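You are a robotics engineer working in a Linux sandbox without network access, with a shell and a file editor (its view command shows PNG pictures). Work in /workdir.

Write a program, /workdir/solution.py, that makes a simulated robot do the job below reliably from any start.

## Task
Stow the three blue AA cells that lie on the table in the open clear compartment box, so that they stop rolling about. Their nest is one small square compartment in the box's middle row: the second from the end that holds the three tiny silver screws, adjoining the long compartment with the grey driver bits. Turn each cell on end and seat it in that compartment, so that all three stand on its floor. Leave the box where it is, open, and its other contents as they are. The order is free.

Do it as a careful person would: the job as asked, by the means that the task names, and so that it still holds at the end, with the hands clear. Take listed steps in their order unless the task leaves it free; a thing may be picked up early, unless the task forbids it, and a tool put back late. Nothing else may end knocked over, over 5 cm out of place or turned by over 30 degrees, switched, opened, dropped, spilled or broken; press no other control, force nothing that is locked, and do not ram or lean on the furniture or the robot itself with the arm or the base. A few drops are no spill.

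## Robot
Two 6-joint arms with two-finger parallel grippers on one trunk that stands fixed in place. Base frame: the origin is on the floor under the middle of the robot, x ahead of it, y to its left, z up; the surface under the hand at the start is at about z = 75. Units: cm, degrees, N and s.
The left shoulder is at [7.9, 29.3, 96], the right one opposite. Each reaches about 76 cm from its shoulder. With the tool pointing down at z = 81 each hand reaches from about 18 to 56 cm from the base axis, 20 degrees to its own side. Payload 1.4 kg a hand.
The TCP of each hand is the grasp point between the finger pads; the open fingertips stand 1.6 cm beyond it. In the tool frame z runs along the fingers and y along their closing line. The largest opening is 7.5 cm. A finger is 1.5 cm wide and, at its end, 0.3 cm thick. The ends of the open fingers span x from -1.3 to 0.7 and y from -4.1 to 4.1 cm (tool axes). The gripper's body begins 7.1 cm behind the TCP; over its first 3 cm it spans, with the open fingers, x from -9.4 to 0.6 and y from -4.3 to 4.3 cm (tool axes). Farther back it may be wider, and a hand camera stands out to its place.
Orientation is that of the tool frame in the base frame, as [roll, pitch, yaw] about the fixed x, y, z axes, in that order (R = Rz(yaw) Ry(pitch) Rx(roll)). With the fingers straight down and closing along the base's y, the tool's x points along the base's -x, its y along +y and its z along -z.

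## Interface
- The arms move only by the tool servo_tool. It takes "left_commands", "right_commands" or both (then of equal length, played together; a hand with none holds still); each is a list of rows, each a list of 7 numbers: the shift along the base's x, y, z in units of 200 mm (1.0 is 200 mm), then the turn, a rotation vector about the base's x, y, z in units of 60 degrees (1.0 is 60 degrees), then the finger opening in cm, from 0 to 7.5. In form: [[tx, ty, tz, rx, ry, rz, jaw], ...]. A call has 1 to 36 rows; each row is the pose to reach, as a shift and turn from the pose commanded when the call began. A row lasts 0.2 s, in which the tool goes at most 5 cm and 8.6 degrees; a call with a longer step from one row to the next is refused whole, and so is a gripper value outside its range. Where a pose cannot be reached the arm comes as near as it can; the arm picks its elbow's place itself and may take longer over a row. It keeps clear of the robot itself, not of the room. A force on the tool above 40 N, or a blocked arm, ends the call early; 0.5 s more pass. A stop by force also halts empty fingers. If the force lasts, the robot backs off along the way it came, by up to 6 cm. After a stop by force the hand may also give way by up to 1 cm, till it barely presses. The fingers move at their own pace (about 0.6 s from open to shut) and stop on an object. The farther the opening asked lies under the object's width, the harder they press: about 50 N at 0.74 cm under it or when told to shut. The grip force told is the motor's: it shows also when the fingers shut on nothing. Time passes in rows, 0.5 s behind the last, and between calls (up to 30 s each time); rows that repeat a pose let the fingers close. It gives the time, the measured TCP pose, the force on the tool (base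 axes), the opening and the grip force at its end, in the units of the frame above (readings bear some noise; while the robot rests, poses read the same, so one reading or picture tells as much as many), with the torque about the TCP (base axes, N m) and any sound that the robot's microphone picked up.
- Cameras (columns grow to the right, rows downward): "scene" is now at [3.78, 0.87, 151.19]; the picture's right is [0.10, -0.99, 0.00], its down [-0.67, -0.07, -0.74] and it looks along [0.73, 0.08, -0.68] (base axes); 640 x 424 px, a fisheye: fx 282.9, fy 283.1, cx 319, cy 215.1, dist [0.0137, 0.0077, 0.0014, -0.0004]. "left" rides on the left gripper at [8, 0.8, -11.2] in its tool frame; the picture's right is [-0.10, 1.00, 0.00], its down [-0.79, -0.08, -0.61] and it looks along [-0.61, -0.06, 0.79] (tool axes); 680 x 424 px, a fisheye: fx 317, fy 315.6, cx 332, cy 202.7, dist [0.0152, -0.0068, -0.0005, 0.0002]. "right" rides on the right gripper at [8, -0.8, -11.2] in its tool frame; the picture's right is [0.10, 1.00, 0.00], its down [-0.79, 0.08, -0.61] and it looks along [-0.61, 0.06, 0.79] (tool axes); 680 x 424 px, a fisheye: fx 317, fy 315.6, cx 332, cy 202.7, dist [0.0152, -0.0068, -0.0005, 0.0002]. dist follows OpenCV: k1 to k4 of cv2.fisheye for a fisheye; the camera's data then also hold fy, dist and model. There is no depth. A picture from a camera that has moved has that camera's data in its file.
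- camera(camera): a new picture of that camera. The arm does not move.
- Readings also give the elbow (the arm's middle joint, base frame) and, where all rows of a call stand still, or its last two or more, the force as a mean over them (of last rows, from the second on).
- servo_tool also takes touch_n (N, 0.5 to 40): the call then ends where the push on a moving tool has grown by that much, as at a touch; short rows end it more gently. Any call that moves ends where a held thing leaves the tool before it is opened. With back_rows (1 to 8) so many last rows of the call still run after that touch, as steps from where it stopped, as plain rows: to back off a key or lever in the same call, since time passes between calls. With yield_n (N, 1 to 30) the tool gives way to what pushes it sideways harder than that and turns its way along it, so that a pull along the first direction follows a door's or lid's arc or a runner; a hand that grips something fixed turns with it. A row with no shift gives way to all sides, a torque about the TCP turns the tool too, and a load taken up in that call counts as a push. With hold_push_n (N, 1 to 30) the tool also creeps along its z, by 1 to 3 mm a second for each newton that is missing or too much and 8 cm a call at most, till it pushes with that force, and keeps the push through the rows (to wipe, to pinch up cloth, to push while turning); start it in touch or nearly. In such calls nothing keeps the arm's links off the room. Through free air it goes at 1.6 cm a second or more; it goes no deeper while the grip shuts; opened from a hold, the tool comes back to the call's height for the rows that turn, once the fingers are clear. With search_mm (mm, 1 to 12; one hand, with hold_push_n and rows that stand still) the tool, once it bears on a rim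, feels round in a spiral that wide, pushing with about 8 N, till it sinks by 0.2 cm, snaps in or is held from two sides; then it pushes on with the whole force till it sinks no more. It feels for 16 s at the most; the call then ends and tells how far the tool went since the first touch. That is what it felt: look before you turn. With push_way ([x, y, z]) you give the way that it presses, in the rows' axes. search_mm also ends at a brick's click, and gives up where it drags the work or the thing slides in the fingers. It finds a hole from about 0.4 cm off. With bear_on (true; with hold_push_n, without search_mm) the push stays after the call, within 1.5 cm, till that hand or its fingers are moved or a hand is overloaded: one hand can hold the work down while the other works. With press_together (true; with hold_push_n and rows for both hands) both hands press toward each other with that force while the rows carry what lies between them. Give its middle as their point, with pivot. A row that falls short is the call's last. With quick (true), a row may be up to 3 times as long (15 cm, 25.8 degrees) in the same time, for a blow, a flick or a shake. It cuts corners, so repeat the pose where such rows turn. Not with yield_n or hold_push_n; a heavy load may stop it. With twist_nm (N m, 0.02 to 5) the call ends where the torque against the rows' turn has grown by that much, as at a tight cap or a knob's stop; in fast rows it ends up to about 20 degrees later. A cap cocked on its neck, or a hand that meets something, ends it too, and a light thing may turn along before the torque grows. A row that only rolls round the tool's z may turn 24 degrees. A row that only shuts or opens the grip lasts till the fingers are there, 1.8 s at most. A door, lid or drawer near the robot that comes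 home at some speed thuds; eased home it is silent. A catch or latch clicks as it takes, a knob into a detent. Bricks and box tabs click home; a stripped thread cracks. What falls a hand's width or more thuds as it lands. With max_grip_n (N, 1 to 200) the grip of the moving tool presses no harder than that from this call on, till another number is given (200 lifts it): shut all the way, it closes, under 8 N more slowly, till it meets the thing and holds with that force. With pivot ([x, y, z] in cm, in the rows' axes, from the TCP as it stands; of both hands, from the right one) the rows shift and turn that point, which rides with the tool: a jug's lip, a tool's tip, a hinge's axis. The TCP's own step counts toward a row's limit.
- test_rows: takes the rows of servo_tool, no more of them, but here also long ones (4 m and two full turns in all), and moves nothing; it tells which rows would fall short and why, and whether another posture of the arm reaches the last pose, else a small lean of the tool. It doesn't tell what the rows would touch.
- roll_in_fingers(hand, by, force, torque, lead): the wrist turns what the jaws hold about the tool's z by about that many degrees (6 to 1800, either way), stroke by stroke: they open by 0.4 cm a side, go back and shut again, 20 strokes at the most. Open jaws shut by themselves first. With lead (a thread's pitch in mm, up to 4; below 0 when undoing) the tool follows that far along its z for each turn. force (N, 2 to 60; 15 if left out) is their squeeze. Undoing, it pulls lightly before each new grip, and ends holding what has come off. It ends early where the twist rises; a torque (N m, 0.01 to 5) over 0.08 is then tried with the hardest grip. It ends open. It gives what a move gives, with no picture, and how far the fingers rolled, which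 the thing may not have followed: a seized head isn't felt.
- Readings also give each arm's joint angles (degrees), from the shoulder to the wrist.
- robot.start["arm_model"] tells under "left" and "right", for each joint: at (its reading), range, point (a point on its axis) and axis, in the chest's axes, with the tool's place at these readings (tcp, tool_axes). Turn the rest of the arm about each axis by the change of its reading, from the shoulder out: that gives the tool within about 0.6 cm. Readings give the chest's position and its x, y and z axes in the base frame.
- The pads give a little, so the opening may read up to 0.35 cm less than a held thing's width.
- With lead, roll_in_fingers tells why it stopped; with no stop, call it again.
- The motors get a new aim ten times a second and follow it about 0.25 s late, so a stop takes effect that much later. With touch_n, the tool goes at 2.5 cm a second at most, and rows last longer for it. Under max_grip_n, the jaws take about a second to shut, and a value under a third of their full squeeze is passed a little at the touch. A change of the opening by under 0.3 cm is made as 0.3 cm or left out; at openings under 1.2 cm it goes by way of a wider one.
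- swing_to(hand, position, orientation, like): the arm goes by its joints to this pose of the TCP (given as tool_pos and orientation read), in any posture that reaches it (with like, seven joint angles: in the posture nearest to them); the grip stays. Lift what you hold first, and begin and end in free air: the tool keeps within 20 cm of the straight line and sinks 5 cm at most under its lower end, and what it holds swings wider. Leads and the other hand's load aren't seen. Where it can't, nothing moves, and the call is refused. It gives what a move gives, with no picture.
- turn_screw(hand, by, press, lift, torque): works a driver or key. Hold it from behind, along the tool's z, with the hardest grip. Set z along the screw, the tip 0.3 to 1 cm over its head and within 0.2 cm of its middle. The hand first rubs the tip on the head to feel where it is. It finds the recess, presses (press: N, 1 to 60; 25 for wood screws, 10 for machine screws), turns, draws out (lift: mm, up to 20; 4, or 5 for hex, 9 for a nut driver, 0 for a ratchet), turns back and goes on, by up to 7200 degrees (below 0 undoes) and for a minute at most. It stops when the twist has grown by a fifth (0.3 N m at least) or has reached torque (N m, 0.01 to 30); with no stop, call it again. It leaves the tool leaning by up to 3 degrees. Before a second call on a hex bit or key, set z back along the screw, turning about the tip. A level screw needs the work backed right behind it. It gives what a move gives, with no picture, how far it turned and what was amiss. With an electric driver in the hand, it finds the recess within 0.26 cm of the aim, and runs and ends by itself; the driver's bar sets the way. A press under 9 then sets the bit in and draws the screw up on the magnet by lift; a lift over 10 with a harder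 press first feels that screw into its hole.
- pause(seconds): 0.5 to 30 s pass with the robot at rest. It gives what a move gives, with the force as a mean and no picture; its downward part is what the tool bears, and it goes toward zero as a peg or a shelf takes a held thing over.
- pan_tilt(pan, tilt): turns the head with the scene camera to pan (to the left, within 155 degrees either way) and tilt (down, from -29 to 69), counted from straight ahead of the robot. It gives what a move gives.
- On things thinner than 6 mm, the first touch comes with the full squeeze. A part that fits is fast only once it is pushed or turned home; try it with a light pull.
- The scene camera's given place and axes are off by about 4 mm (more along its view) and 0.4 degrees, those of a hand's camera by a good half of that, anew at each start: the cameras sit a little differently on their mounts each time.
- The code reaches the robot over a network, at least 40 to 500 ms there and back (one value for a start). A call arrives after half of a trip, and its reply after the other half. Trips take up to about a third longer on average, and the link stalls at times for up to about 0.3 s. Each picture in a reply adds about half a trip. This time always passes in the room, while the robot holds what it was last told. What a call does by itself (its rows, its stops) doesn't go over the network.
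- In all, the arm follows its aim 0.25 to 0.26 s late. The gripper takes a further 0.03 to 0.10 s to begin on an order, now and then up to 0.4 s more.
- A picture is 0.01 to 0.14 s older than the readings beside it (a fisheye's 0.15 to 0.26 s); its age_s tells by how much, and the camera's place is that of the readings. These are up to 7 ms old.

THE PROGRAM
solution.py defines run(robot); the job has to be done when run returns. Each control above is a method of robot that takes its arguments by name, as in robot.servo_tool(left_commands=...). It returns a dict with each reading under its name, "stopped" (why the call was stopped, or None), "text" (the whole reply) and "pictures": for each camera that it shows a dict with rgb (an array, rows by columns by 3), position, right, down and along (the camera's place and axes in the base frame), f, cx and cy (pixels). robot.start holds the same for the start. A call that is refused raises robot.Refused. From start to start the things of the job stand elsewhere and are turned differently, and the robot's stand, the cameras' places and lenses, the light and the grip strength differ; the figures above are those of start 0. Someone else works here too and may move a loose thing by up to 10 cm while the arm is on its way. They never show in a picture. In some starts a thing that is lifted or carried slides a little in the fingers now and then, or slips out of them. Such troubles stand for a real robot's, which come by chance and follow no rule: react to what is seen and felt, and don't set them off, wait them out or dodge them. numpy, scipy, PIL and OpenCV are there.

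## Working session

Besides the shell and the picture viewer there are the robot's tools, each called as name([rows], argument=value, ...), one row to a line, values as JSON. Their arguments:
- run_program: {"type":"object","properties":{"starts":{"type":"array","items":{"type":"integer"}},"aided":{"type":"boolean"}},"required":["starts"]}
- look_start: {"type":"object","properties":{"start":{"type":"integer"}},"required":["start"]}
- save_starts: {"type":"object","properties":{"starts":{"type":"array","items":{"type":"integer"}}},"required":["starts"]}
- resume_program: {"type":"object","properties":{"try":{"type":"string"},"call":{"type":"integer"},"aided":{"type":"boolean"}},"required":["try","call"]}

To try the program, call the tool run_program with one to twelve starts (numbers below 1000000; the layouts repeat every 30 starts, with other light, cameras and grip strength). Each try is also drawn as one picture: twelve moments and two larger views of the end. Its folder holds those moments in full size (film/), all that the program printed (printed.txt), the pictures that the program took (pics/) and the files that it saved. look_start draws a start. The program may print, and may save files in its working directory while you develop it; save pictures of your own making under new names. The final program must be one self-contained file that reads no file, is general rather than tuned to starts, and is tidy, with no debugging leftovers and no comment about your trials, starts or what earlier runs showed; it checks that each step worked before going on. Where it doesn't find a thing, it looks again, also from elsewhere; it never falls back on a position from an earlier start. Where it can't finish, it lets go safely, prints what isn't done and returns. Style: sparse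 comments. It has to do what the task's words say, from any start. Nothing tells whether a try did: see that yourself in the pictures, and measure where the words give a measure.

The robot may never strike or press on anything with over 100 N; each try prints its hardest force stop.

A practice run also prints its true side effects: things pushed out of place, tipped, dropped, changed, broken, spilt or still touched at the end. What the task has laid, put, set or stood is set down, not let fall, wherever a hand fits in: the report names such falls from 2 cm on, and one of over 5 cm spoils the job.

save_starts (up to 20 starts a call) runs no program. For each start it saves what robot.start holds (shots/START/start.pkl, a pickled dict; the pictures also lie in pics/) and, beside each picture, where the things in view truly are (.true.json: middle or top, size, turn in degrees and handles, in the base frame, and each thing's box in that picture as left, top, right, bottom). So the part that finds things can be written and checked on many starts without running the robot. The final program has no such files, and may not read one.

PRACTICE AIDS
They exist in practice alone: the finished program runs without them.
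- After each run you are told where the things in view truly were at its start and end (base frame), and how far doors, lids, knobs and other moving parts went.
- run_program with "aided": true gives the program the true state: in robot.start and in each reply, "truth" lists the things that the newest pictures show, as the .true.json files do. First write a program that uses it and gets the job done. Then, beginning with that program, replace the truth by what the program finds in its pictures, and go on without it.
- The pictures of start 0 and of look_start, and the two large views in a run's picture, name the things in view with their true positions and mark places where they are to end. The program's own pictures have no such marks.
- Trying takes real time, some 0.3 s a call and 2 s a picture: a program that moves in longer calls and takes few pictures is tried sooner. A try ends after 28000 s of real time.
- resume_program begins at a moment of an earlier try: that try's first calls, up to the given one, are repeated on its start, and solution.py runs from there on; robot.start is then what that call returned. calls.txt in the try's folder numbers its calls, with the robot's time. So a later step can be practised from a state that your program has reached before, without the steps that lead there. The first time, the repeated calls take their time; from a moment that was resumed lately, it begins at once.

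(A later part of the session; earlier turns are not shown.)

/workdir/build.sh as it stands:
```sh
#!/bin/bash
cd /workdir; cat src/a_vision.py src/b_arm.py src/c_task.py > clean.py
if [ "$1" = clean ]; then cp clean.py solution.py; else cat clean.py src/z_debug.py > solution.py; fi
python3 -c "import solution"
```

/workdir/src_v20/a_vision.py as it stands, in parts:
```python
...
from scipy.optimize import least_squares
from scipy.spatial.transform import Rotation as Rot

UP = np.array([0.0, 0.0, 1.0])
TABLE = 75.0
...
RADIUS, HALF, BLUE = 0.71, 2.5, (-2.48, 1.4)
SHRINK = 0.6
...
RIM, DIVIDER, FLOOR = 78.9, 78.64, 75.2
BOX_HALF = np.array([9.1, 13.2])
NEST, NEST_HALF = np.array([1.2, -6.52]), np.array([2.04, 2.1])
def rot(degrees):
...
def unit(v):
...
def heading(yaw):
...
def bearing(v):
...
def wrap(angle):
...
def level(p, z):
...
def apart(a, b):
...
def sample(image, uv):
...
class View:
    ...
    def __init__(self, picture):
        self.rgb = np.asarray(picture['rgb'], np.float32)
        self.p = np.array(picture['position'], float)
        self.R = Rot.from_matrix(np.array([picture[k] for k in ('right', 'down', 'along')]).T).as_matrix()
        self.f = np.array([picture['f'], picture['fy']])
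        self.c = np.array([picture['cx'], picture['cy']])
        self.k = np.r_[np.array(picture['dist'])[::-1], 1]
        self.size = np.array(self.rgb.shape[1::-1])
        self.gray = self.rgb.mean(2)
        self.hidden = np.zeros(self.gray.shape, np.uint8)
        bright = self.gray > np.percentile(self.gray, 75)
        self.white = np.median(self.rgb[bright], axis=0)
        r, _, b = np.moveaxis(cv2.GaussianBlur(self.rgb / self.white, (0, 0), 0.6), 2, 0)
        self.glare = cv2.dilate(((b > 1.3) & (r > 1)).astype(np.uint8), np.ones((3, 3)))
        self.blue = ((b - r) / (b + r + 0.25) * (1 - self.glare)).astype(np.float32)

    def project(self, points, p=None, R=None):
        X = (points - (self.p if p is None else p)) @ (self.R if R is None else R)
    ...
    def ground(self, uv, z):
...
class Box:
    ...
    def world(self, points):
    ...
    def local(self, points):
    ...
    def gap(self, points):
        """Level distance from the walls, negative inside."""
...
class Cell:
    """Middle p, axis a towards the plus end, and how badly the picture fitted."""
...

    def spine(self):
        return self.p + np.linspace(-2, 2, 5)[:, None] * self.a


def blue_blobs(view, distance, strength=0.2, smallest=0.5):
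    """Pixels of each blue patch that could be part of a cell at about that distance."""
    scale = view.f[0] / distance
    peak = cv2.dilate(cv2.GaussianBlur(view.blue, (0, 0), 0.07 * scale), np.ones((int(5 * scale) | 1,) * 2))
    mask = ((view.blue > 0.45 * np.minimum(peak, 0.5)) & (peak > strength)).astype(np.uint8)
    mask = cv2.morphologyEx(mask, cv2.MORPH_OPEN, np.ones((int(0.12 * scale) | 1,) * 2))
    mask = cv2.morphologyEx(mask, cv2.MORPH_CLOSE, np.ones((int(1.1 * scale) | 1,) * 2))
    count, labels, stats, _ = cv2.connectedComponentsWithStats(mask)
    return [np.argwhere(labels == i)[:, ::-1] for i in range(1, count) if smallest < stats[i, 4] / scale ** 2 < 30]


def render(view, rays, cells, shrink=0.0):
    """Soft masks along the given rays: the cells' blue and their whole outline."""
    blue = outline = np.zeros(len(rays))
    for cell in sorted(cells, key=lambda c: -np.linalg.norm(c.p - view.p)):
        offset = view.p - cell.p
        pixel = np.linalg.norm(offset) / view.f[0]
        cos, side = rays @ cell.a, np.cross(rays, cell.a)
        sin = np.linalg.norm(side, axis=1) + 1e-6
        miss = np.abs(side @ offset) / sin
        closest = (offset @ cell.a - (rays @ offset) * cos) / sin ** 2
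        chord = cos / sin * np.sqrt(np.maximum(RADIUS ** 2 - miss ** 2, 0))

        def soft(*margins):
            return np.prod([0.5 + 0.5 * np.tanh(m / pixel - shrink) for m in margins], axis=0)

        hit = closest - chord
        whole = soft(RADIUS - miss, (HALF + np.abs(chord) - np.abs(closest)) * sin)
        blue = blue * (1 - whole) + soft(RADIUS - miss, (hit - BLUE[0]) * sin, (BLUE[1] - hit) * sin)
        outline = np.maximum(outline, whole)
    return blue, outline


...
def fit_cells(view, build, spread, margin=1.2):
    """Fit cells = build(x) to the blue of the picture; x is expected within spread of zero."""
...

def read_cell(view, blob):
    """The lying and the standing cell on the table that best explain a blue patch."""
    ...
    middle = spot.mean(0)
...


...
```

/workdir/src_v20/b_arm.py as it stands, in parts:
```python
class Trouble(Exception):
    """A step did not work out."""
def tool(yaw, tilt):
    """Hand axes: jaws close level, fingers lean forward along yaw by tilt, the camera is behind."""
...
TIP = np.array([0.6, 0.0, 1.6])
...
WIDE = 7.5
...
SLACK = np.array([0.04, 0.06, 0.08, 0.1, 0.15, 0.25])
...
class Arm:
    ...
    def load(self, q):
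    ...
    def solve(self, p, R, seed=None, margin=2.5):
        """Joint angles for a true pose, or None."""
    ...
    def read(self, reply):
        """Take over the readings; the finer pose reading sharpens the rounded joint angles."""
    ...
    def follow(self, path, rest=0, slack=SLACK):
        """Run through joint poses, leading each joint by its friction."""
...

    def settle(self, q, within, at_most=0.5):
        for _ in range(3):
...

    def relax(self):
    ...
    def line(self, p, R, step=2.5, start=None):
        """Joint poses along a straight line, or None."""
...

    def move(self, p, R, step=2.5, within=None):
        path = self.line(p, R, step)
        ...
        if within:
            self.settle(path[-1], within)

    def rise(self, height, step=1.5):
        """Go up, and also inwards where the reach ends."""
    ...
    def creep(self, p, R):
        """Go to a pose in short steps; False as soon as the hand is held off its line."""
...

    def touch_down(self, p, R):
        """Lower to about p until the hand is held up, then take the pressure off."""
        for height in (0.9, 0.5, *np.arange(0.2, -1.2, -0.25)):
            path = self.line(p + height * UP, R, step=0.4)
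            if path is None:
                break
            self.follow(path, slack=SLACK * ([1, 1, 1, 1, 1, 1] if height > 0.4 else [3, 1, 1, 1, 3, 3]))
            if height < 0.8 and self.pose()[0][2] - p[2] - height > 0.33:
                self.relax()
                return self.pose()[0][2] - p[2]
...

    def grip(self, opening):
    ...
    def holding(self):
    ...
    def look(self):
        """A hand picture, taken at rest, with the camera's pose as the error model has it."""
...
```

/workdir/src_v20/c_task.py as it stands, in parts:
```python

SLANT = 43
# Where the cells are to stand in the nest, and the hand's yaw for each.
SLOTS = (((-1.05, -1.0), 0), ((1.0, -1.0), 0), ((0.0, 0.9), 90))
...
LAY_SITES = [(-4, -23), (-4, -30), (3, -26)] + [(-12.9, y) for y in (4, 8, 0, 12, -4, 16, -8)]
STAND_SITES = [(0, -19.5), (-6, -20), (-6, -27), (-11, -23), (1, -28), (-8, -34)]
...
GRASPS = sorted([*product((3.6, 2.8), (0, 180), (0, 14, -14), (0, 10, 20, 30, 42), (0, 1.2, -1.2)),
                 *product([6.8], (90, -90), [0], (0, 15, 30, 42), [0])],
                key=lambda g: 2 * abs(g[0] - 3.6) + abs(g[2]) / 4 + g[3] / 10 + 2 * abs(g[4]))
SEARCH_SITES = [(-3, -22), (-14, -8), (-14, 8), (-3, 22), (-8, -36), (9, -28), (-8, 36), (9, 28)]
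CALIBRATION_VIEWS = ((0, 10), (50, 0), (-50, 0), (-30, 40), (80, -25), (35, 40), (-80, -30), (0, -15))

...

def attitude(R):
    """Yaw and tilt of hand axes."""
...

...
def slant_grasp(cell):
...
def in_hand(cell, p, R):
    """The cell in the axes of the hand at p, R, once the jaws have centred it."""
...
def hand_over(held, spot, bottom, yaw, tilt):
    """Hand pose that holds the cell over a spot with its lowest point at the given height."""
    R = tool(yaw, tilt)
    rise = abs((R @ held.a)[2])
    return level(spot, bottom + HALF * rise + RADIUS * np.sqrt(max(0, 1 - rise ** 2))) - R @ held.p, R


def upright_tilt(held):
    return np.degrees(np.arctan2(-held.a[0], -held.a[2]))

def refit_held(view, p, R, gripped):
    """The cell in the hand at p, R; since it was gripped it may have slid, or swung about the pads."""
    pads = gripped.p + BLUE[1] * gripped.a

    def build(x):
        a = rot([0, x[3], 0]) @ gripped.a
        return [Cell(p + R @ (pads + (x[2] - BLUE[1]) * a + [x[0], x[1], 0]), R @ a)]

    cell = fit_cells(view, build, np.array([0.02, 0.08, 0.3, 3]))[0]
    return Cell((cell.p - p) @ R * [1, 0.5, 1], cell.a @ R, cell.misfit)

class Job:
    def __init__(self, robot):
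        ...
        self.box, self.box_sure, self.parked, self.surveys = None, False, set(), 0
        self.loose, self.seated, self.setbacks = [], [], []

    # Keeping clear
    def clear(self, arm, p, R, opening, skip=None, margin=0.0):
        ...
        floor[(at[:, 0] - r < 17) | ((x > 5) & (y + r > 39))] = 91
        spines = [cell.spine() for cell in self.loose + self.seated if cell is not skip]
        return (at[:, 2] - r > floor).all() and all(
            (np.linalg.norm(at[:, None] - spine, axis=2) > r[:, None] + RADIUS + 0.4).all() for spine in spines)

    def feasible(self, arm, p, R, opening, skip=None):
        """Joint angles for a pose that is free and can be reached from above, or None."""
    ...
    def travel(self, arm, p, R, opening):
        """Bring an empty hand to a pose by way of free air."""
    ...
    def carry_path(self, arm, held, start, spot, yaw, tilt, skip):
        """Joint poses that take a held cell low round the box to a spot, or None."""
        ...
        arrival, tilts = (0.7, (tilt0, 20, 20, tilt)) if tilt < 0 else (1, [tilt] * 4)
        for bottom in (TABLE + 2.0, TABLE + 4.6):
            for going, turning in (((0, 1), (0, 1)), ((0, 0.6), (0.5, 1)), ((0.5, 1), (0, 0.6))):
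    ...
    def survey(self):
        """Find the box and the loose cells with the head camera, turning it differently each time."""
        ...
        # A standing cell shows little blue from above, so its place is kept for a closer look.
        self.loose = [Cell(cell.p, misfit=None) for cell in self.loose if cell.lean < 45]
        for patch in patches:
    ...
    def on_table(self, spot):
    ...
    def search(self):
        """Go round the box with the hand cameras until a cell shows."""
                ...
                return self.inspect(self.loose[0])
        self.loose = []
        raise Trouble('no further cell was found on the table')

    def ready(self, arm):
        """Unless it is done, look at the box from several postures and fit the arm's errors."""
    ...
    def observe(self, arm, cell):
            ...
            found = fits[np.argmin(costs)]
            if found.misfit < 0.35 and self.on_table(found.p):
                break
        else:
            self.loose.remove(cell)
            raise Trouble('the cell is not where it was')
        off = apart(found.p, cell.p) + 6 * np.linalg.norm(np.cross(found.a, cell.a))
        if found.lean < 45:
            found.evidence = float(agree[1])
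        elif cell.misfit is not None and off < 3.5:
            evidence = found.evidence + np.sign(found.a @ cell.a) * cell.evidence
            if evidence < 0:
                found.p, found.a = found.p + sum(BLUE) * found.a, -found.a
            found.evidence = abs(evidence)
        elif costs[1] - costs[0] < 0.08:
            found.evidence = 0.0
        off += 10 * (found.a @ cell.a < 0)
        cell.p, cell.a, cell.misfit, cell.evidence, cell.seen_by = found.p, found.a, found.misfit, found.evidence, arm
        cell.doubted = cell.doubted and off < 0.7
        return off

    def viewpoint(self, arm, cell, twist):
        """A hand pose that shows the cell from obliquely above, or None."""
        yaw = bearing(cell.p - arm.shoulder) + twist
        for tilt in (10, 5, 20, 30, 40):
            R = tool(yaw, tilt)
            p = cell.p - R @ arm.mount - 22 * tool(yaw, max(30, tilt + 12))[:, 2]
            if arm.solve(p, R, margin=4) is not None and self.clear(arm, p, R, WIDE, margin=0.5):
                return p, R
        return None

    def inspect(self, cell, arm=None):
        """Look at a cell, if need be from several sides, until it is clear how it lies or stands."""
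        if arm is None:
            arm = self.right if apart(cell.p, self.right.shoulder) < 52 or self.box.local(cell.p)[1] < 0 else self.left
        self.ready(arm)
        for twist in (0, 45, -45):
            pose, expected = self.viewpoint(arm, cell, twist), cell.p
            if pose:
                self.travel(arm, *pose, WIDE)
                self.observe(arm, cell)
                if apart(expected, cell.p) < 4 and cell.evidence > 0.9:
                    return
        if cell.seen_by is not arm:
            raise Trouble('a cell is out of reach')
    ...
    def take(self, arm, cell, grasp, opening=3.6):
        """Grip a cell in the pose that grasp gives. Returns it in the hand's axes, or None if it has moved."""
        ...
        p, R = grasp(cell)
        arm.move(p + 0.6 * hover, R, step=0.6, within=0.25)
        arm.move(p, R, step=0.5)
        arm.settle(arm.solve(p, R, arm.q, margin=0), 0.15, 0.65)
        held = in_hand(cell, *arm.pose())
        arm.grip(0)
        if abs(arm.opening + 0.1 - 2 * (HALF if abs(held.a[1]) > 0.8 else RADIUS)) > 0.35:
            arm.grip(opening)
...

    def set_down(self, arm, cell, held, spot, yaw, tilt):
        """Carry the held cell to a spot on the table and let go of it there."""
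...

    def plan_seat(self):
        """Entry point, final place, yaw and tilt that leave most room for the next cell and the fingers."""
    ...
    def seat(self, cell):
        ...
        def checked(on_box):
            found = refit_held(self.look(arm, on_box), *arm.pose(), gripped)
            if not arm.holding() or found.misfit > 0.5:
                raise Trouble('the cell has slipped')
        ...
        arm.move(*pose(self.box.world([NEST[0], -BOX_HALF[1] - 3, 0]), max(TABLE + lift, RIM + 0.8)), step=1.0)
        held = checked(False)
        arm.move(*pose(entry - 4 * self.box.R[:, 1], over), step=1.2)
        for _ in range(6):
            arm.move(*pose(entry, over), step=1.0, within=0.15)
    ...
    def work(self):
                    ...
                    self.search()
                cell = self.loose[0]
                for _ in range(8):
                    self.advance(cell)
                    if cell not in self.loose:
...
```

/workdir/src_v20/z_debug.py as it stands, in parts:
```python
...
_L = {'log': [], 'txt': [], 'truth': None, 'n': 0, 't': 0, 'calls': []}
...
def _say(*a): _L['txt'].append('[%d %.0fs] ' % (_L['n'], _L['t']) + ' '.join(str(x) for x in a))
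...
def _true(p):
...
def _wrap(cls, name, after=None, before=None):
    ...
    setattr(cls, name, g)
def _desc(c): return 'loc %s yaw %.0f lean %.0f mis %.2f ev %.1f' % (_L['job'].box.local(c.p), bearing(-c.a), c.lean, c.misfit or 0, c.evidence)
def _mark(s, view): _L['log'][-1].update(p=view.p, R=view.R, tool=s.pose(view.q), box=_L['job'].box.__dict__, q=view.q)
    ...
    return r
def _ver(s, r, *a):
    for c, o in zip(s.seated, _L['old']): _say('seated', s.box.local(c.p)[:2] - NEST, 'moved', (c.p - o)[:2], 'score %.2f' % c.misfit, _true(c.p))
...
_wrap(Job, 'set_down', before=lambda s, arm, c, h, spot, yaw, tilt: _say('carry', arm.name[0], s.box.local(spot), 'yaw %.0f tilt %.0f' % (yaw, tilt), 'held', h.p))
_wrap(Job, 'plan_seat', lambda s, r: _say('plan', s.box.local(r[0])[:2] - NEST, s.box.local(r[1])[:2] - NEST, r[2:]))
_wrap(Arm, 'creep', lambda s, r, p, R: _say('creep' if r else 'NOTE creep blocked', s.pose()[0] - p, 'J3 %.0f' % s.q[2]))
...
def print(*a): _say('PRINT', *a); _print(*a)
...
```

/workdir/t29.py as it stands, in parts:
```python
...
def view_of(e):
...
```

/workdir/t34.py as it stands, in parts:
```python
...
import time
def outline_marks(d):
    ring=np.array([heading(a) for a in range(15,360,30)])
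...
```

```bash
cd /workdir && python3 - <<'E'
import re
def sub(path, old, new, count=1):
    s=open(path).read(); assert s.count(old)>=1,(path,old[:60]); assert count!=1 or s.count(old)==1,('multi',old[:60]); open(path,'w').write(s.replace(old,new))
A,B,C='src/a_vision.py','src/b_arm.py','src/c_task.py'
# ---- vision
sub(A,"""        self.blue = ((b - r) / (b + r + 0.25) * (1 - self.glare)).astype(np.float32)
""","""        self.blue = ((b - r) / (b + r + 0.25) * (1 - self.glare)).astype(np.float32)
        self.blue_and_dark = np.dstack([self.blue, -cv2.GaussianBlur(np.log(self.gray + 20), (0, 0), 0.7)])
""")
sub(A,"""    count, labels, stats, _ = cv2.connectedComponentsWithStats(mask)
    return [np.argwhere(labels == i)[:, ::-1] for i in range(1, count) if smallest < stats[i, 4] / scale ** 2 < 30]
""","""    count, labels, stats, _ = cv2.connectedComponentsWithStats(mask)
    patches = [labels == i for i in range(1, count) if smallest < stats[i, 4] / scale ** 2 < 30]
    return [np.argwhere(patch)[:, ::-1] for patch in patches if view.blue[patch].max() > strength]
""")
s=open(A).read()
i=s.index("def read_cell(view, blob):")
s=s[:i]+'''def outline_marks():
    """Points and outward steps round a cell's blue (18), band (4) and end (12); the camera is towards -y."""
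    ring, sides = np.array([heading(a) for a in range(15, 360, 30)]), (heading(0), heading(180))
    marks = [(RADIUS * s + z * UP, s) for z in np.linspace(-2.1, 1.1, 5) for s in sides]
    marks += [(RADIUS * s + z * UP, 1.6 * np.sign(z) * UP) for z in BLUE for s in ring[7:11]]
    marks += [(RADIUS * s + z * UP, s) for z in (1.7, 2.2) for s in sides]
    marks += [(RADIUS * s, 0.7 * s) for s in ring]
    return np.array(marks).transpose(1, 0, 2)


def likeness(views, p, a, tolerance=0.12):
    """From 0 to 1, how well the views show cells with middles p and axes a, also through the box's walls."""
    (points, outward), total = outline_marks(), 0
    centres = np.repeat(p[:, None], len(points), 1)
    centres[:, 22:] += (HALF - 0.08) * (np.sign(a[:, 2:]) * a)[:, None]
    for view in views:
        side = unit(np.cross(p - view.p, a))
        axes = np.stack([side, np.cross(a, side), a], 1)
        inner, outer = (sample(view.blue_and_dark, view.project(centres + (points + d * outward) @ axes))
                        for d in (-tolerance, tolerance))
        contrast = (inner - outer) / [0.08, 0.3]
        signed, edge = np.clip(contrast, -0.5, 1), np.minimum(np.abs(contrast * [1, 2]).max(-1), 1)
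        bluest = np.minimum(np.sort(inner[:, :18, 0])[:, -3:].mean(1) / 0.18, 1)
        total += (0.3 * signed[:, :18, 0].mean(1) + 0.2 * signed[:, :14, 1].mean(1) + 0.15 * bluest
                  + 0.1 * edge[:, 18:22].mean(1) + 0.25 * edge[:, 22:].mean(1))
    return total / len(views)


def read_cell(view, blob):
    """The lying and the standing cell on the table that best explain a blue patch."""
    spot = view.ground(blob, TABLE + RADIUS)
    middle = spot.mean(0)
    yaw = bearing(np.linalg.svd(spot[:, :2] - middle[:2], full_matrices=False)[2][0])
    lying = Cell(middle - sum(BLUE) / 2 * heading(yaw), heading(yaw))
    for _ in range(2):
        first = lying
        lying = fit_cell(view, lambda x: Cell(level(first.p, middle[2]) + x[:3], rot(UP * x[3]) @ first.a), [1, 1, 0.1, 20])
        evidence, flipped = band_evidence(view, lying)
        if evidence > 0:
            break
        flipped.misfit, lying = lying.misfit, flipped
    lying.evidence = abs(evidence)

    def standing(up):
        at = level(view.ground(blob, TABLE + HALF + up * sum(BLUE) / 2).mean(0), TABLE + HALF)
        cell = fit_cell(view, lambda x: Cell(at + x, up * UP), [1, 1, 0.05])
        return likeness([view], cell.p[None], cell.a[None])[0] + 0.02 * up, cell

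    return lying, max(standing(1), standing(-1), key=lambda option: option[0])[1]


def find_in_box(views, box, found, expected):
    """The likeliest cell in the box, in any attitude, besides those found; and its likeness."""
    rng = np.random.default_rng(0)
    p = box.world(rng.uniform([-8, -13, 0], [7, 13, 0], (30000, 3)))
    a = unit(rng.normal(size=p.shape) * [1, 1, 1.5])
    p[:, 2] = FLOOR + reach_down(a) + rng.exponential(0.5, len(p))
    for tolerance, keep in ((0.5, 400), (0.45, 200), (0.35, 100), (0.3, 60), (0.2, 40), (0.2, 20), (0.12, 10), (0.12, 1)):
        p, a = np.vstack([p] + [cell.p for cell in expected]), np.vstack([a] + [cell.a for cell in expected])
        p[:, 2] = np.maximum(p[:, 2], FLOOR - 0.1 + reach_down(a))
        value = likeness(views, p, a, tolerance)
        for cell, station in product(found, range(-2, 3)):
            value[cell.distance(p + station * a) < 1.15] = 0
        best = np.argsort(-value)[:keep]
        p, a = np.r_[p[best], p[best] + sum(BLUE) * a[best]], np.r_[a[best], -a[best]]
        steps = tolerance * rng.normal(size=(2, len(p), 25, 3)) * (np.arange(25) > 0)[:, None]
        p, a = (p[:, None] + 0.6 * steps[0]).reshape(-1, 3), unit(a[:, None] + 0.35 * steps[1]).reshape(-1, 3)
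    return Cell(p[0], a[0]), value.max()
'''
# single-cell render / fit
i,j=s.index("def render(view"),s.index("def outline_marks")
s=s[:i]+'''def render(view, rays, cell, shrink=0.0):
    """Soft masks along the given rays: the cell's blue and its whole outline."""
    offset = view.p - cell.p
    pixel = np.linalg.norm(offset) / view.f[0]
    cos, side = rays @ cell.a, np.cross(rays, cell.a)
    sin = np.linalg.norm(side, axis=1) + 1e-6
    miss = np.abs(side @ offset) / sin
    closest = (offset @ cell.a - (rays @ offset) * cos) / sin ** 2
    chord = cos / sin * np.sqrt(np.maximum(RADIUS ** 2 - miss ** 2, 0))

    def soft(*margins):
        return np.prod([0.5 + 0.5 * np.tanh(m / pixel - shrink) for m in margins], axis=0)

    return (soft(RADIUS - miss, (closest - chord - BLUE[0]) * sin, (BLUE[1] - closest + chord) * sin),
            soft(RADIUS - miss, (HALF + np.abs(chord) - np.abs(closest)) * sin))


def window(view, cells, margin):
    """Rows, columns and rays round the cells, and how blue each pixel is next to the bluest there."""
    uv = view.project(np.array([cell.p + end * cell.a for cell in cells for end in (-2, 2)]))
    reach = (RADIUS + margin) * view.f[0] / np.linalg.norm(cells[0].p - view.p)
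    low = np.clip(uv.min(0) - reach, 0, view.size - 2).astype(int)
    high = np.clip(uv.max(0) + reach, low + 2, view.size).astype(int)
    uv = np.stack(np.meshgrid(np.arange(low[0], high[0]), np.arange(low[1], high[1])), -1).reshape(-1, 2)
    blue = view.blue[uv[:, 1], uv[:, 0]]
    peak = np.clip(np.percentile(blue, 97), 0.25, 0.5)
    return uv[:, 1], uv[:, 0], view.rays(uv), np.clip(blue / peak / 0.3 - 1, 0, 1)


def fit_cell(view, build, spread):
    """Fit the cell build(x) to the blue of the picture; x is expected within spread of zero."""
    first = build(np.zeros(len(spread)))
    rows, cols, rays, seen = window(view, [first], 1.2)
    clear = 1 - view.glare[rows, cols]
    # Print and highlights leave holes within a patch's outline.
    holes = np.zeros_like(view.glare)
    for blob in blue_blobs(view, np.linalg.norm(first.p - view.p)):
        cv2.fillConvexPoly(holes, cv2.convexHull(blob.astype(np.int32)), 1)
    missing = 1 - 0.85 * holes[rows, cols]

    def mismatch(z):
        blue = render(view, rays, build(z[:-1] * spread), SHRINK + 0.3 * z[-1])[0]
        return np.where(blue > seen, missing, 1) * (blue - seen) * clear

    def residual(z):
        error = mismatch(z)
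        return np.r_[error / np.sqrt(1 + (error / 0.7) ** 2), 1.5 * z]

    z = least_squares(residual, np.zeros(len(spread) + 1), method='lm', max_nfev=40 * len(spread), ftol=1e-4).x
    cell = build(z[:-1] * spread)
    cell.misfit = render(view, rays, cell, -6)[1] @ np.abs(mismatch(z)) / (render(view, rays, cell)[0] @ clear + 1)
    return cell


def shows(view, cell):
    """Whether the blue of the picture is where this cell would have it."""
    _, _, rays, seen = window(view, [cell], 1.0)
    near, around = (render(view, rays, cell, -margin)[1] @ seen for margin in (5, 20))
    return near > max(0.08 * render(view, rays, cell)[0].sum(), 0.75 * around)


def band_evidence(view, cell):
    """Positive if the silver band shows at the cell's plus end rather than at the other; and the cell turned round."""
    other = Cell(cell.p + sum(BLUE) * cell.a, -cell.a)
    rows, cols, rays, _ = window(view, [cell, other], 1.0)
    g = np.log(view.gray + 20)
    texture = np.abs(cv2.GaussianBlur(g, (0, 0), 0.9) - cv2.GaussianBlur(g, (0, 0), 2.0))[rows, cols]
    energy = []
    for one, two in ((cell, other), (other, cell)):
        only = render(view, rays, one, -1)[1] * (1 - render(view, rays, two, -5)[1])
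        energy.append((only * texture).sum() / (only.sum() + 1e-6) + 1e-3)
    return np.log(energy[0] / energy[1]), other


'''+s[j:]
open(A,'w').write(s)
sub(A,'''    def spine(self):
        return self.p + np.linspace(-2, 2, 5)[:, None] * self.a
''','''    def distance(self, points):
        """From the axis; the ends count as rounded."""
        offset = points - self.p
        return np.linalg.norm(offset - np.clip(offset @ self.a, -2.1, 2.1)[..., None] * self.a, axis=-1)


def reach_down(a):
    """How far a cell with axis a reaches below its middle."""
    return HALF * np.abs(a[..., 2]) + RADIUS * np.linalg.norm(a[..., :2], axis=-1)
''')
# ---- arm
sub(B,'''        for height in (0.9, 0.5, *np.arange(0.2, -1.2, -0.25)):
            path = self.line(p + height * UP, R, step=0.4)
            if path is None:
                break
            self.follow(path, slack=SLACK * ([1, 1, 1, 1, 1, 1] if height > 0.4 else [3, 1, 1, 1, 3, 3]))
            if height < 0.8 and self.pose()[0][2] - p[2] - height > 0.33:
''','''        for i, height in enumerate(np.r_[np.arange(start, 0.4, -0.4), np.arange(0.2, -1.2, -0.25)]):
            path = self.line(p + height * UP, R, step=0.4)
            if path is None:
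                break
            self.follow(path, slack=SLACK * (1 if i < 2 else np.array([3, 1, 1, 1, 3, 3])))
            if i and self.pose()[0][2] - p[2] - height > 0.33:
''')
sub(B,'def touch_down(self, p, R):\n        """Lower to about p until the hand is held up, then take the pressure off."""','def touch_down(self, p, R, start=0.9):\n        """Lower from start above p until the hand is held up, then take the pressure off."""')
sub(B,'def settle(self, q, within, at_most=0.5):','def settle(self, q, within, at_most):')
sub(B,'def move(self, p, R, step=2.5, within=None):','def move(self, p, R, step=2.5, within=None, at_most=0.5):')
sub(B,'self.settle(path[-1], within)','self.settle(path[-1], within, at_most)')
# ---- task
sub(C,'''CALIBRATION_VIEWS''','''CALIBRATION_VIEWS''',2)
sub(C,'''def attitude(R):''','''def finger_points(opening):
    """Points on both faces of the fingers' last 3 cm."""
    return np.array([(x, side * (opening / 2 + face * (0.6 - 0.18 * z)), z)
                     for z, back in ((1.6, 0.5), (1.3, -0.4), (1, -1.3), (0.5, -1.7), (0, -2.1), (-0.6, -2.5), (-1.2, -3))
                     for x in np.arange(0.6, back - 0.01, -0.31) for face in (0, 1) for side in (1, -1)])


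def attitude(R):''')
sub(C,'''    rise = abs((R @ held.a)[2])
    return level(spot, bottom + HALF * rise + RADIUS * np.sqrt(max(0, 1 - rise ** 2))) - R @ held.p, R
''','''    return level(spot, bottom + reach_down(R @ held.a)) - R @ held.p, R
''')
sub(C,"    return np.degrees(np.arctan2(-held.a[0], -held.a[2]))","    return np.degrees(np.arctan(held.a[0] / held.a[2]))")
sub(C,'''    pads = gripped.p + BLUE[1] * gripped.a

    def build(x):
        a = rot([0, x[3], 0]) @ gripped.a
        return [Cell(p + R @ (pads + (x[2] - BLUE[1]) * a + [x[0], x[1], 0]), R @ a)]

    cell = fit_cells(view, build, np.array([0.02, 0.08, 0.3, 3]))[0]
''','''    station = -1.4 * np.sign(gripped.a[2])

    def build(x):
        a = rot([0, x[3], 0]) @ gripped.a
        return Cell(p + R @ (gripped.p + station * gripped.a + (x[2] - station) * a + [x[0], x[1], 0]), R @ a)

    cell = fit_cell(view, build, [0.02, 0.08, 0.3, 3])
''')
sub(C,'''        self.loose, self.seated, self.setbacks = [], [], []
''','''        self.loose, self.seated, self.strays, self.setbacks = [], [], [], []
        # Cells that are thought to be in the box but still have to be checked.
        self.unchecked = []
''')
sub(C,'''        spines = [cell.spine() for cell in self.loose + self.seated if cell is not skip]
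        return (at[:, 2] - r > floor).all() and all(
            (np.linalg.norm(at[:, None] - spine, axis=2) > r[:, None] + RADIUS + 0.4).all() for spine in spines)
''','''        others = [cell for cell in self.loose + self.seated + self.strays if cell is not skip]
        return (at[:, 2] - r > floor).all() and all((cell.distance(at) > r + RADIUS + 0.3).all() for cell in others)
''')
sub(C,"        for bottom in (TABLE + 2.0, TABLE + 4.6):","        for bottom in (TABLE + (2.5 if tilt < 0 else 2.0), TABLE + 4.6):")
sub(C,"self.loose = [Cell(cell.p, misfit=None) for cell in self.loose if cell.lean < 45]","self.loose = [Cell(cell.p, cell.a, None) for cell in self.loose if cell.lean < 45 and self.on_table(cell.p)]")
sub(C,"if found.misfit < 0.35 and","if found.misfit < 0.4 and")
sub(C,'''        arm.move(p + 0.6 * hover, R, step=0.6, within=0.25)
        arm.move(p, R, step=0.5)
        arm.settle(arm.solve(p, R, arm.q, margin=0), 0.15, 0.65)
        held = in_hand(cell, *arm.pose())
        arm.grip(0)
''','''        arm.move(p + 0.6 * hover, R, step=0.6, within=0.25, at_most=0.9)
        arm.move(p, R, step=0.5, within=0.15, at_most=0.65)
        return self.pinch(arm, cell)

    def pinch(self, arm, cell):
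        held, opening = in_hand(cell, *arm.pose()), arm.jaw
        arm.grip(0)
''')
s=open(C).read()
i,j=s.index("    def set_down(self"),s.index("    def plan_seat")
s=s[:i]+'''    def set_down(self, arm, cell, held, goals):
        """Carry the held cell to one of the goals on the table and let go of it there."""
        plan = self.plan_carry(arm, cell, held, arm.q, goals)
        if plan is None:
            raise Trouble('there is no way to carry the cell')
        path, (spot, yaw, tilt) = plan
        arm.follow(path)
        if not arm.holding():
            raise Trouble('the cell slipped out')
        arm.touch_down(*hand_over(held, spot, TABLE, yaw, tilt), start=1.7 if tilt < 0 else 0.9)
        p, R = arm.pose()
        arm.grip(max(4.5, arm.opening + 1.9))
        a = R @ held.a
        cell.a = np.sign(a[2]) * UP if abs(a[2]) > 0.7 else heading(bearing(a))
        cell.p, cell.seen_by = level(p + R @ held.p, TABLE + reach_down(cell.a)), None
        arm.rise(4.5)

    def free_spots(self, sites, cell):
        spots = [self.box.world([x, y, TABLE + RADIUS]) for x, y in sites]
        return [s for s in spots if all(other is cell or apart(other.p, s) > 7 for other in self.loose)]

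    def plan_carry(self, arm, cell, held, q, goals):
        """The path from q to the first goal (spot, yaw, tilt) that will do, and that goal; or None."""
        opening = 7 if abs(held.a[1]) > 0.8 else 4.5
        for spot, yaw, tilt in goals if q is not None else []:
            if self.feasible(arm, *hand_over(held, spot, TABLE, yaw, tilt), opening, cell) is not None:
                path = self.carry_path(arm, held, q, spot, yaw, tilt, cell)
                if path:
                    return path, (spot, yaw, tilt)
        return None

    def plan_move(self, arm, cell, grasp, opening, goals):
        q, held = self.feasible(arm, *grasp(cell), opening, cell), in_hand(cell, *grasp(cell))
        return self.plan_carry(arm, cell, held, q, goals) and (arm, grasp, opening, goals)

    def plan_stand(self, cell):
        """Arm, grasp, opening and goals for standing a lying cell on its flat end, or None."""
        goals = list(product(self.free_spots(STAND_SITES, cell), (-90, -105, -75, 90, 105), [SLANT - 90]))
        return self.plan_move(self.right, cell, slant_grasp, 3.6, goals)

    def plan_relay(self, cell):
        """The like for laying the cell where the right hand can stand it, or else nearer to that."""
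        places = list(product(self.free_spots(LAY_SITES, cell), sorted(range(-135, 225, 15), key=lambda yaw: abs(yaw - 45))))
        good = [(spot, yaw) for spot, yaw in places
                if self.feasible(self.right, *slant_grasp(Cell(spot, -heading(yaw))), 5.0, cell) is not None]
        nearer = [(spot, yaw) for spot, yaw in places if apart(spot, cell.p) > 3 and yaw % 45 == 0]
        for targets, (opening, twist, skew, tilt, station), arm in product((good, nearer), GRASPS, (self.right, self.left)):
            grasp = partial(lying_grasp, twist=twist + skew, tilt=tilt, station=station)
            plan = self.plan_move(arm, cell, grasp, opening, [(spot, yaw + twist, tilt) for spot, yaw in targets])
            if plan:
                return plan
        raise Trouble('no hand can take the cell')

'''+s[j:]
i=s.index("        self.loose.remove(cell)\n        self.seated.append(")
s=s[:i]+'''        self.loose.remove(cell)
        self.unchecked = [Cell(level(p + R @ held.p, FLOOR + HALF), cell.a)]
        arm.rise(2.2, 0.4)
        arm.jaw = WIDE
        arm.rise(3)

    def check_box(self):
        """Look into the box from three sides and sort the cells there into seated ones and strays."""
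        arm, nest, views = self.right, self.box.world([*NEST, FLOOR + HALF]), []
        self.ready(arm)
        shift = 15 * (len(self.setbacks) % 3)
        for pose in filter(None, (self.viewpoint(arm, Cell(nest), twist + shift) for twist in (60, 0, -60))):
            self.travel(arm, *pose, WIDE)
            views.append(self.look(arm, on_box=True))
        if len(views) < 2:
            raise Trouble('the compartment is out of sight')
        expected, found = self.seated + self.strays + self.unchecked, []
        while len(found) < min(3, len(expected)):
            cell, score = find_in_box(views, self.box, found, expected)
            unmoved = cell.lean < 8 and any(np.linalg.norm(cell.p - other.p) < 0.8 for other in expected)
            if score < (0.5 if unmoved else 0.62):
                break
            found.append(cell)
        self.seated = [cell for cell in found if cell.lean < 8 and abs(cell.p[2] - nest[2]) < 0.5
                       and (np.abs(self.box.local(cell.p)[:2] - NEST) < NEST_HALF).all()]
        self.strays, self.unchecked = [cell for cell in found if cell not in self.seated], []

    def plan_retrieval(self):
        """Arm, cell and hand pose for taking a stray out of the box, or else a seated cell that is in its way."""
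        rims, options = self.box.rims()[0], []
        walls, fingers = cKDTree(rims[:, :2]), np.vstack([finger_points(opening) for opening in (1.5, NARROW)])
        for cell in self.strays + self.seated:
            up, others = cell.a * np.sign(cell.a[2]), [other for other in self.strays + self.seated if other is not cell]
            yaws = range(0, 360, 15) if cell.lean < 8 else bearing(up) + np.array([0, 10, -10, 180, 190, 170])
            for yaw, tilt, station, depth in product(yaws, (0, 10, 20, 30, 40), np.arange(0, 2, 0.3), (0.7, 1.1)):
                R = tool(yaw, tilt)
                p = cell.p + station * up - R @ [0.1, 0, depth]
                at = p + fingers @ R.T
                beside, nearest = walls.query(at[:, :2])
                room = min([np.maximum(beside - 0.25, at[:, 2] - rims[nearest, 2] - 0.1).min()] +
                           [other.distance(at + z * UP).min() - RADIUS for other in others for z in (0, 1, 2)])
                if room > -0.2:
                    merit = min(room, 0.35) - 0.1 * depth - 0.03 * station - tilt / 1000 - (cell in self.seated)
                    options += [(merit, self.right, cell, p, R), (merit - 0.15, self.left, cell, p, R)]
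        for _, arm, cell, p, R in sorted(options, key=lambda option: -option[0]):
            if all(arm.solve(p + z * UP, R, margin=5) is not None for z in (0, 6)):
                return arm, cell, p, R
        raise Trouble('a cell that has fallen in the box cannot be gripped')

    def retrieve(self):
        """Take a cell out of the box and put it on the table."""
        arm, cell, p, R = self.plan_retrieval()
        self.ready(arm)
        self.travel(arm, p + 4.5 * UP, R, NARROW)
        for height in (3, 2):
            self.look(arm)
            arm.move(p + height * UP, R, step=0.5, within=0.15, at_most=0.9)
        if not arm.creep(p, R):
            arm.relax()
        held = self.pinch(arm, cell)
        (self.seated if cell in self.seated else self.strays).remove(cell)
        self.unchecked = [Cell(cell.p, cell.a)]
        arm.rise(5.8, 0.5)
        cell.p, cell.misfit = self.box.world([NEST[0] - 3, -BOX_HALF[1] - 5, 0]), None
        arm.move(*hand_over(held, cell.p, FLOOR + 2 * HALF + 0.7, *attitude(R)), step=1.2)
        self.loose.append(cell)
        tilts = [tilt for tilt in upright_tilt(held) + np.array([90, -90, 0]) if -50 < tilt < 55]
        yaws = sorted(range(-135, 226, 15), key=lambda yaw: abs(wrap(yaw - attitude(R)[0])))
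        self.set_down(arm, cell, held, [(spot, yaw, tilt) for tilt, spot, yaw in product(tilts, self.free_spots(STAND_SITES, cell), yaws)])

    def advance(self, cell):
        """Bring a cell one step nearer to its nest."""
        if cell.lean < 45 and cell.misfit is not None:
            return self.seat(cell)
        self.inspect(cell)
        if cell.lean > 45 and cell.seen_by is not self.right and self.plan_stand(cell):
            self.inspect(cell, self.right)
        if cell.lean > 45:
            arm, grasp, opening, goals = self.plan_stand(cell) or self.plan_relay(cell)
            self.ready(arm)
            held = self.take(arm, cell, grasp, opening)
            if held:
                self.set_down(arm, cell, held, goals)

    def stow_next(self):
        self.survey()
        if not self.loose:
            self.search()
        cell = self.loose[0]
        for _ in range(8):
            self.advance(cell)
            if cell not in self.loose:
                return
        raise Trouble('the cell does not get to its nest')

    def put_back(self, arm):
        """Take a held cell back along the way it came."""
        trail = arm.trail[:np.argmin([np.abs(q - arm.q).max() for q in arm.trail]) + 1]
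        p, R = arm.pose(trail[0])
        arm.follow([q for q in trail[::-1] if np.linalg.norm(arm.pose(q)[0] - p) > 1.2] or [arm.q])
        arm.touch_down(p, R)

    def let_go(self):
        for arm in (self.left, self.right):
            steps = [self.put_back] if arm.holding() else []
            steps += [lambda arm: arm.grip(max(arm.jaw, arm.opening + 1)), lambda arm: arm.rise(2.5, 0.5)] if arm.jaw == 0 else []
            for step in steps + [self.park]:
                with suppress(Trouble, self.robot.Refused):
                    step(arm)

    def work(self):
        for _ in range(40):
            if len(self.seated) == 3 or len(self.setbacks) == 12:
                break
            try:
                if self.unchecked or self.strays:
                    if not self.box_sure:
                        self.survey()
                    self.check_box()
                    if self.strays:
                        self.retrieve()
                else:
                    self.stow_next()
            except (Trouble, self.robot.Refused) as trouble:
                print('Setback:', trouble)
                self.setbacks.append(self.target)
                self.let_go()


def run(robot):
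    job = Job(robot)
    try:
        job.work()
    finally:
        job.let_go()
    if len(job.seated) < 3:
        print(f'Not done: {3 - len(job.seated)} of the three cells could not be seated in the compartment.')
'''
open(C,'w').write(s)
sub(C,"        cell = self.loose[0]\n        for _ in range(8):","        cell = self.loose[0]\n        self.target = cell.p\n        for _ in range(8):")
sub(C,"        self.unchecked = []\n\n    # Keeping","        self.unchecked, self.target = [], np.zeros(3)\n\n    # Keeping")
sub(C,"found.misfit > 0.5:","found.misfit > 0.6:")
sub(C,"        held = checked(False)\n","        held = checked(False)\n        self.unchecked = [Cell(place, cell.a)]\n")
sub(C,"SLANT = 43\n","SLANT, NARROW = 43, 2.3\n")
sub(C,'''        self.loose = []
        raise Trouble('no further''','''        self.loose, self.unchecked = [], [Cell(self.box.world([*NEST, FLOOR + HALF]))]
        raise Trouble('no further''')
sub(A,"from scipy.spatial.transform","from scipy.spatial import cKDTree\nfrom scipy.spatial.transform")
# ---- harness
Z='src/z_debug.py'
s=open(Z).read()
i,j=s.index("def _ver("),s.index("_wrap(Job, 'plan_seat'")
s=s[:i]+'''_find = find_in_box
def find_in_box(views, box, found, expected):
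    c, v = _find(views, box, found, expected); _L['found'].append((c, v))
    if not found:
        for e in _L['log'][-len(views):]: e['audit'] = ('a%d' % _L['n'], 0, [])
    return c, v
def _ver(s, r, *a):
    for c, v in _L['found']: _say('seated' if c in s.seated else 'NOTE stray' if c in s.strays else 'NOTE rejected', s.box.local(c.p) - [*NEST, 0], 'lean %.0f%s dir %.0f score %.2f' % (c.lean, '+' if c.a[2] > 0 else '-', bearing(c.a * c.a[2]), v), _true(c.p))
    for e in _L['log'][-3:]: e['cells'] = [(c.p, c.a) for c, v in _L['found']]
_wrap(Job, 'check_box', _ver, lambda s, *a: _L.update(found=[]))
_wrap(Job, 'plan_retrieval', lambda s, r: _say('NOTE retrieve', r[0].name, s.box.local(r[1].p), 'att', np.array(attitude(r[3])), 'tip', s.box.local(r[2] + r[3] @ TIP)))
_wrap(Arm, 'touch_down', before=lambda s, p, R: _say('carry', s.name[0], _L['job'].box.local(p), 'yaw %.0f tilt %.0f' % attitude(R)))
'''+s[j:]
s=s.replace("yaw %.0f lean %.0f mis","yaw %.0f lean %.0f%s mis").replace("c.lean, c.misfit or 0","c.lean, '-' * int(c.a[2] < -0.7), c.misfit or 0")
open(Z,'w').write(s)
E
./build.sh && cat > t35.py <<'E'
# standing polarity + survey phantoms on logged pictures
from aud import *
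D=[];fp=miss=tot=0
for d in sorted(sum([glob.glob(f'/workdir/runs/{p}*') for p in sys.argv[1:]],[])):
    try: L=pickle.load(open(d+'/log.pkl','rb'))['log']
    except OSError: continue
    for e in L:
        T=[t for t in e['truth'] or [] if 'battery' in t['name']]
        if e['cam']=='scene':
            v=view_of(e);tb=[t for x in L for t in x['truth'] or [] if 'box' in t['name']][0];b=Box(*tb['centre'][:2],tb['yaw']-90)
            class J: box=b
            S=[v.ground(x,TABLE+RADIUS).mean(0) for x in blue_blobs(v,90,.15,.4)];S=[s for s in S if Job.on_table(J,s) and b.gap(s)>1]
            f=[s for s in S if all(apart(s,t['centre'])>3 for t in T)];m=[t for t in T if b.gap(np.array(t['centre']))>0 and all(apart(s,t['centre'])>3 for s in S)]
            tot+=len(S);fp+=len(f);miss+=len(m)
            if f or m: print(d[-11:],e['n'],'false',[b.local(s)[:2].round() for s in f],'missed',[t['centre'] for t in m])
        elif len(e.get('cells',[]))==1 and abs(e['cells'][0][1][2])>.9999 and abs(e['cells'][0][0][2]-77.5)<.1 and 'verify' not in e and 'audit' not in e:
            v=view_of(e);c=e['cells'][0][0]
            blob=min(blue_blobs(v,np.linalg.norm(v.p-c)),key=lambda x:apart(v.ground(x,77).mean(0),c))
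            r=[]
            for up in (1,-1):
                at=level(v.ground(blob,TABLE+HALF+up*sum(BLUE)/2).mean(0),TABLE+HALF);k=fit_cell(v,lambda x:Cell(at+x,up*UP),[1,1,.05]);r+=[likeness([v],k.p[None],k.a[None])[0],k.misfit]
            D.append(r)
            if r[0]-r[2]<.02: print(d[-11:],e['n'],np.round(r,2))
D=np.array(D);print('blobs',tot,'false',fp,'missed',miss,'standing',len(D),np.percentile(D[:,0]-D[:,2],[0,5,25,50,100]).round(2))
E
python3 t35.py 018 019 020 021
```

```text
/018_start5 165 false [] missed [[51.4, -25.0, 77.5]]
/018_start9 284 false [] missed [[52.1, -24.7, 77.5]]
021_start27 71 false [] missed [[51.5, -25.3, 77.5]]
021_start27 151 false [] missed [[51.5, -25.3, 77.5]]
021_start28 7 false [] missed [[45.4, -23.6, 75.7]]
021_start28 140 false [] missed [[45.4, -23.6, 75.7]]
021_start29 184 [0.74 0.13 0.83 0.15]
021_start29 186 [0.67 0.12 0.79 0.14]
021_start29 188 [0.56 0.1  0.79 0.12]
021_start29 190 [0.71 0.07 0.84 0.08]
021_start29 202 [0.69 0.15 0.83 0.17]
021_start29 204 [0.67 0.12 0.75 0.15]
021_start29 206 [0.65 0.17 0.9  0.16]
blobs 181 false 0 missed 6 standing 95 [-0.25 -0.1   0.18  0.2   0.36]
```

```bash
cd /workdir && python3 - <<'E'
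from aud import *
ims=[]
for run,n,c in (('021_start28',7,[45.4,-23.6,75.7]),('021_start28',140,[45.4,-23.6,75.7]),('021_start28',155,[45.4,-23.6,75.7]),('018_start5',165,[51.4,-25,77.5]),('021_start27',71,[51.5,-25.3,77.5]),('021_start27',151,[51.5,-25.3,77.5])):
    e=[e for e in load(run) if e['n']==n][0];v=view_of(e);u,w=v.project(np.array(c)).astype(int);h=22
    a=cv2.resize(v.rgb[w-h:w+h,u-h:u+h].astype(np.uint8),(220,220),interpolation=cv2.INTER_NEAREST)
    c=cv2.resize(np.clip(v.blue[w-h:w+h,u-h:u+h]*800,0,255).astype(np.uint8),(220,220),interpolation=cv2.INTER_NEAREST)
    print(run,n,v.blue[w-8:w+8,u-8:u+8].max().round(2),(v.gray[w-8:w+8,u-8:u+8].min()/np.median(v.gray[w-h:w+h,u-h:u+h])).round(2))
    ims.append(np.vstack([a,np.dstack([c]*3)]))
cv2.imwrite('/tmp/v.png',np.hstack(ims)[...,::-1])
E
```

```text
021_start28 7 0.13 0.24
021_start28 140 0.12 0.27
021_start28 155 0.15 0.22
018_start5 165 0.13 0.25
021_start27 71 0.12 0.35
021_start27 151 0.11 0.31
```

View /tmp/v.png

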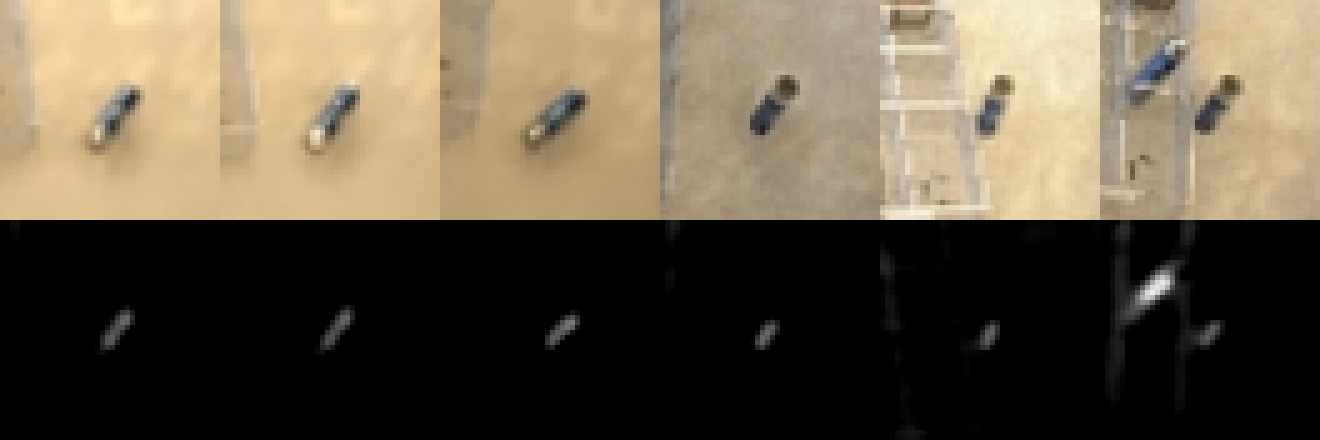

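```bash
cd /workdir && cat > t36.py <<'E'
from aud import *
def specks(view, thr=0.1):
    image = np.clip(np.dstack([view.gray, 128 + 250 * view.blue, view.gray]), 0, 255).astype(np.uint8)
    around = cv2.medianBlur(image, 25).astype(np.float32)
    shade, tint = view.gray / (around[..., 0] + 1), view.blue - (around[..., 1] - 128) / 250
    mask = cv2.morphologyEx(((shade < 0.6) | (tint > 0.13)).astype(np.uint8), cv2.MORPH_CLOSE, np.ones((3, 3)))
    count, labels, stats, _ = cv2.connectedComponentsWithStats(mask)
    patches = [labels == i for i in range(1, count) if 10 < stats[i, 4] < 350]
    return [(np.argwhere(p)[:, ::-1],tint[p].max(),shade[p].min(),p.sum()) for p in patches]
P=[];N=[]
for d in sorted(sum([glob.glob(f'/workdir/runs/{p}*') for p in sys.argv[1:]],[])):
    try: L=pickle.load(open(d+'/log.pkl','rb'))['log']
    except OSError: continue
    for e in L:
        T=[t for t in e['truth'] or [] if 'battery' in t['name']]
        if e['cam']=='scene':
            v=view_of(e);tb=[t for x in L for t in x['truth'] or [] if 'box' in t['name']][0];b=Box(*tb['centre'][:2],tb['yaw']-90)
            class J: box=b
            S=[(v.ground(x,TABLE+RADIUS).mean(0),*r) for x,*r in specks(v)];S=[s for s in S if Job.on_table(J,s[0])]
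            for s in S:
                if all(apart(s[0],t['centre'])>3 for t in T): N.append([*s[1:],*b.local(s[0])[:2]])
            for t in T:
                if b.gap(np.array(t['centre']))>0:
                    m=[s for s in S if apart(s[0],t['centre'])<3]
                    if len(m)!=1: print(d[-11:],e['n'],len(m),b.local(t['centre']),[np.round(s[1:],2) for s in m])
                    if m: m=max(m,key=lambda s:s[1]);P.append([*m[1:],apart(m[0],t['centre'])])
np.set_printoptions(suppress=True,precision=2)
P=np.array(P);N=np.array(N);print(len(P));print(np.percentile(P,[0,2,10,50,100],axis=0));print(len(N),(N[:,0]>.1).sum());print(N[np.argsort(-N[:,0])][:25])
E
python3 t36.py 015 016 017 018 019 020 021
```

```text
257
[[ 0.14  0.09 17.    0.1 ]
 [ 0.18  0.13 26.12  0.19]
 [ 0.21  0.18 33.    0.32]
 [ 0.28  0.25 48.    0.8 ]
 [ 0.47  0.46 91.    2.4 ]]
666 166
[[  0.3    0.53  30.   -32.99 -43.37]
 [  0.3    0.53  30.   -32.99 -43.37]
 [  0.3    0.53  30.   -32.99 -43.37]
 [  0.29   0.77  16.   -32.92 -39.4 ]
 [  0.27   0.79  19.   -32.93 -39.24]
 [  0.26   0.57  21.   -23.86 -40.91]
 [  0.26   0.56 166.   -23.62  48.95]
 [  0.26   0.67  26.   -28.73  48.26]
 [  0.25   0.41  49.   -24.43 -43.3 ]
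 [  0.25   0.52  23.   -24.37 -42.29]
 [  0.25   0.77  14.   -33.05 -39.37]
 [  0.25   0.55 179.   -28.8   49.5 ]
 [  0.25   0.53  23.   -24.   -40.4 ]
 [  0.25   0.56 174.   -23.65  45.1 ]
 [  0.25   0.56 174.   -23.65  45.1 ]
 [  0.25   0.5   24.   -23.76 -39.79]
 [  0.24   0.78  23.   -33.33 -43.95]
 [  0.24   0.45  36.   -23.57 -43.48]
 [  0.24   0.49  22.   -23.97 -40.85]
 [  0.24   0.3   44.   -24.06 -42.68]
 [  0.24   0.32  41.   -23.14 -42.75]
 [  0.23   0.44  27.   -23.99 -41.71]
 [  0.23   0.35  41.   -24.56 -42.7 ]
 [  0.23   0.52  17.   -24.26 -41.45]
 [  0.23   0.59  14.   -33.12 -43.27]]
```

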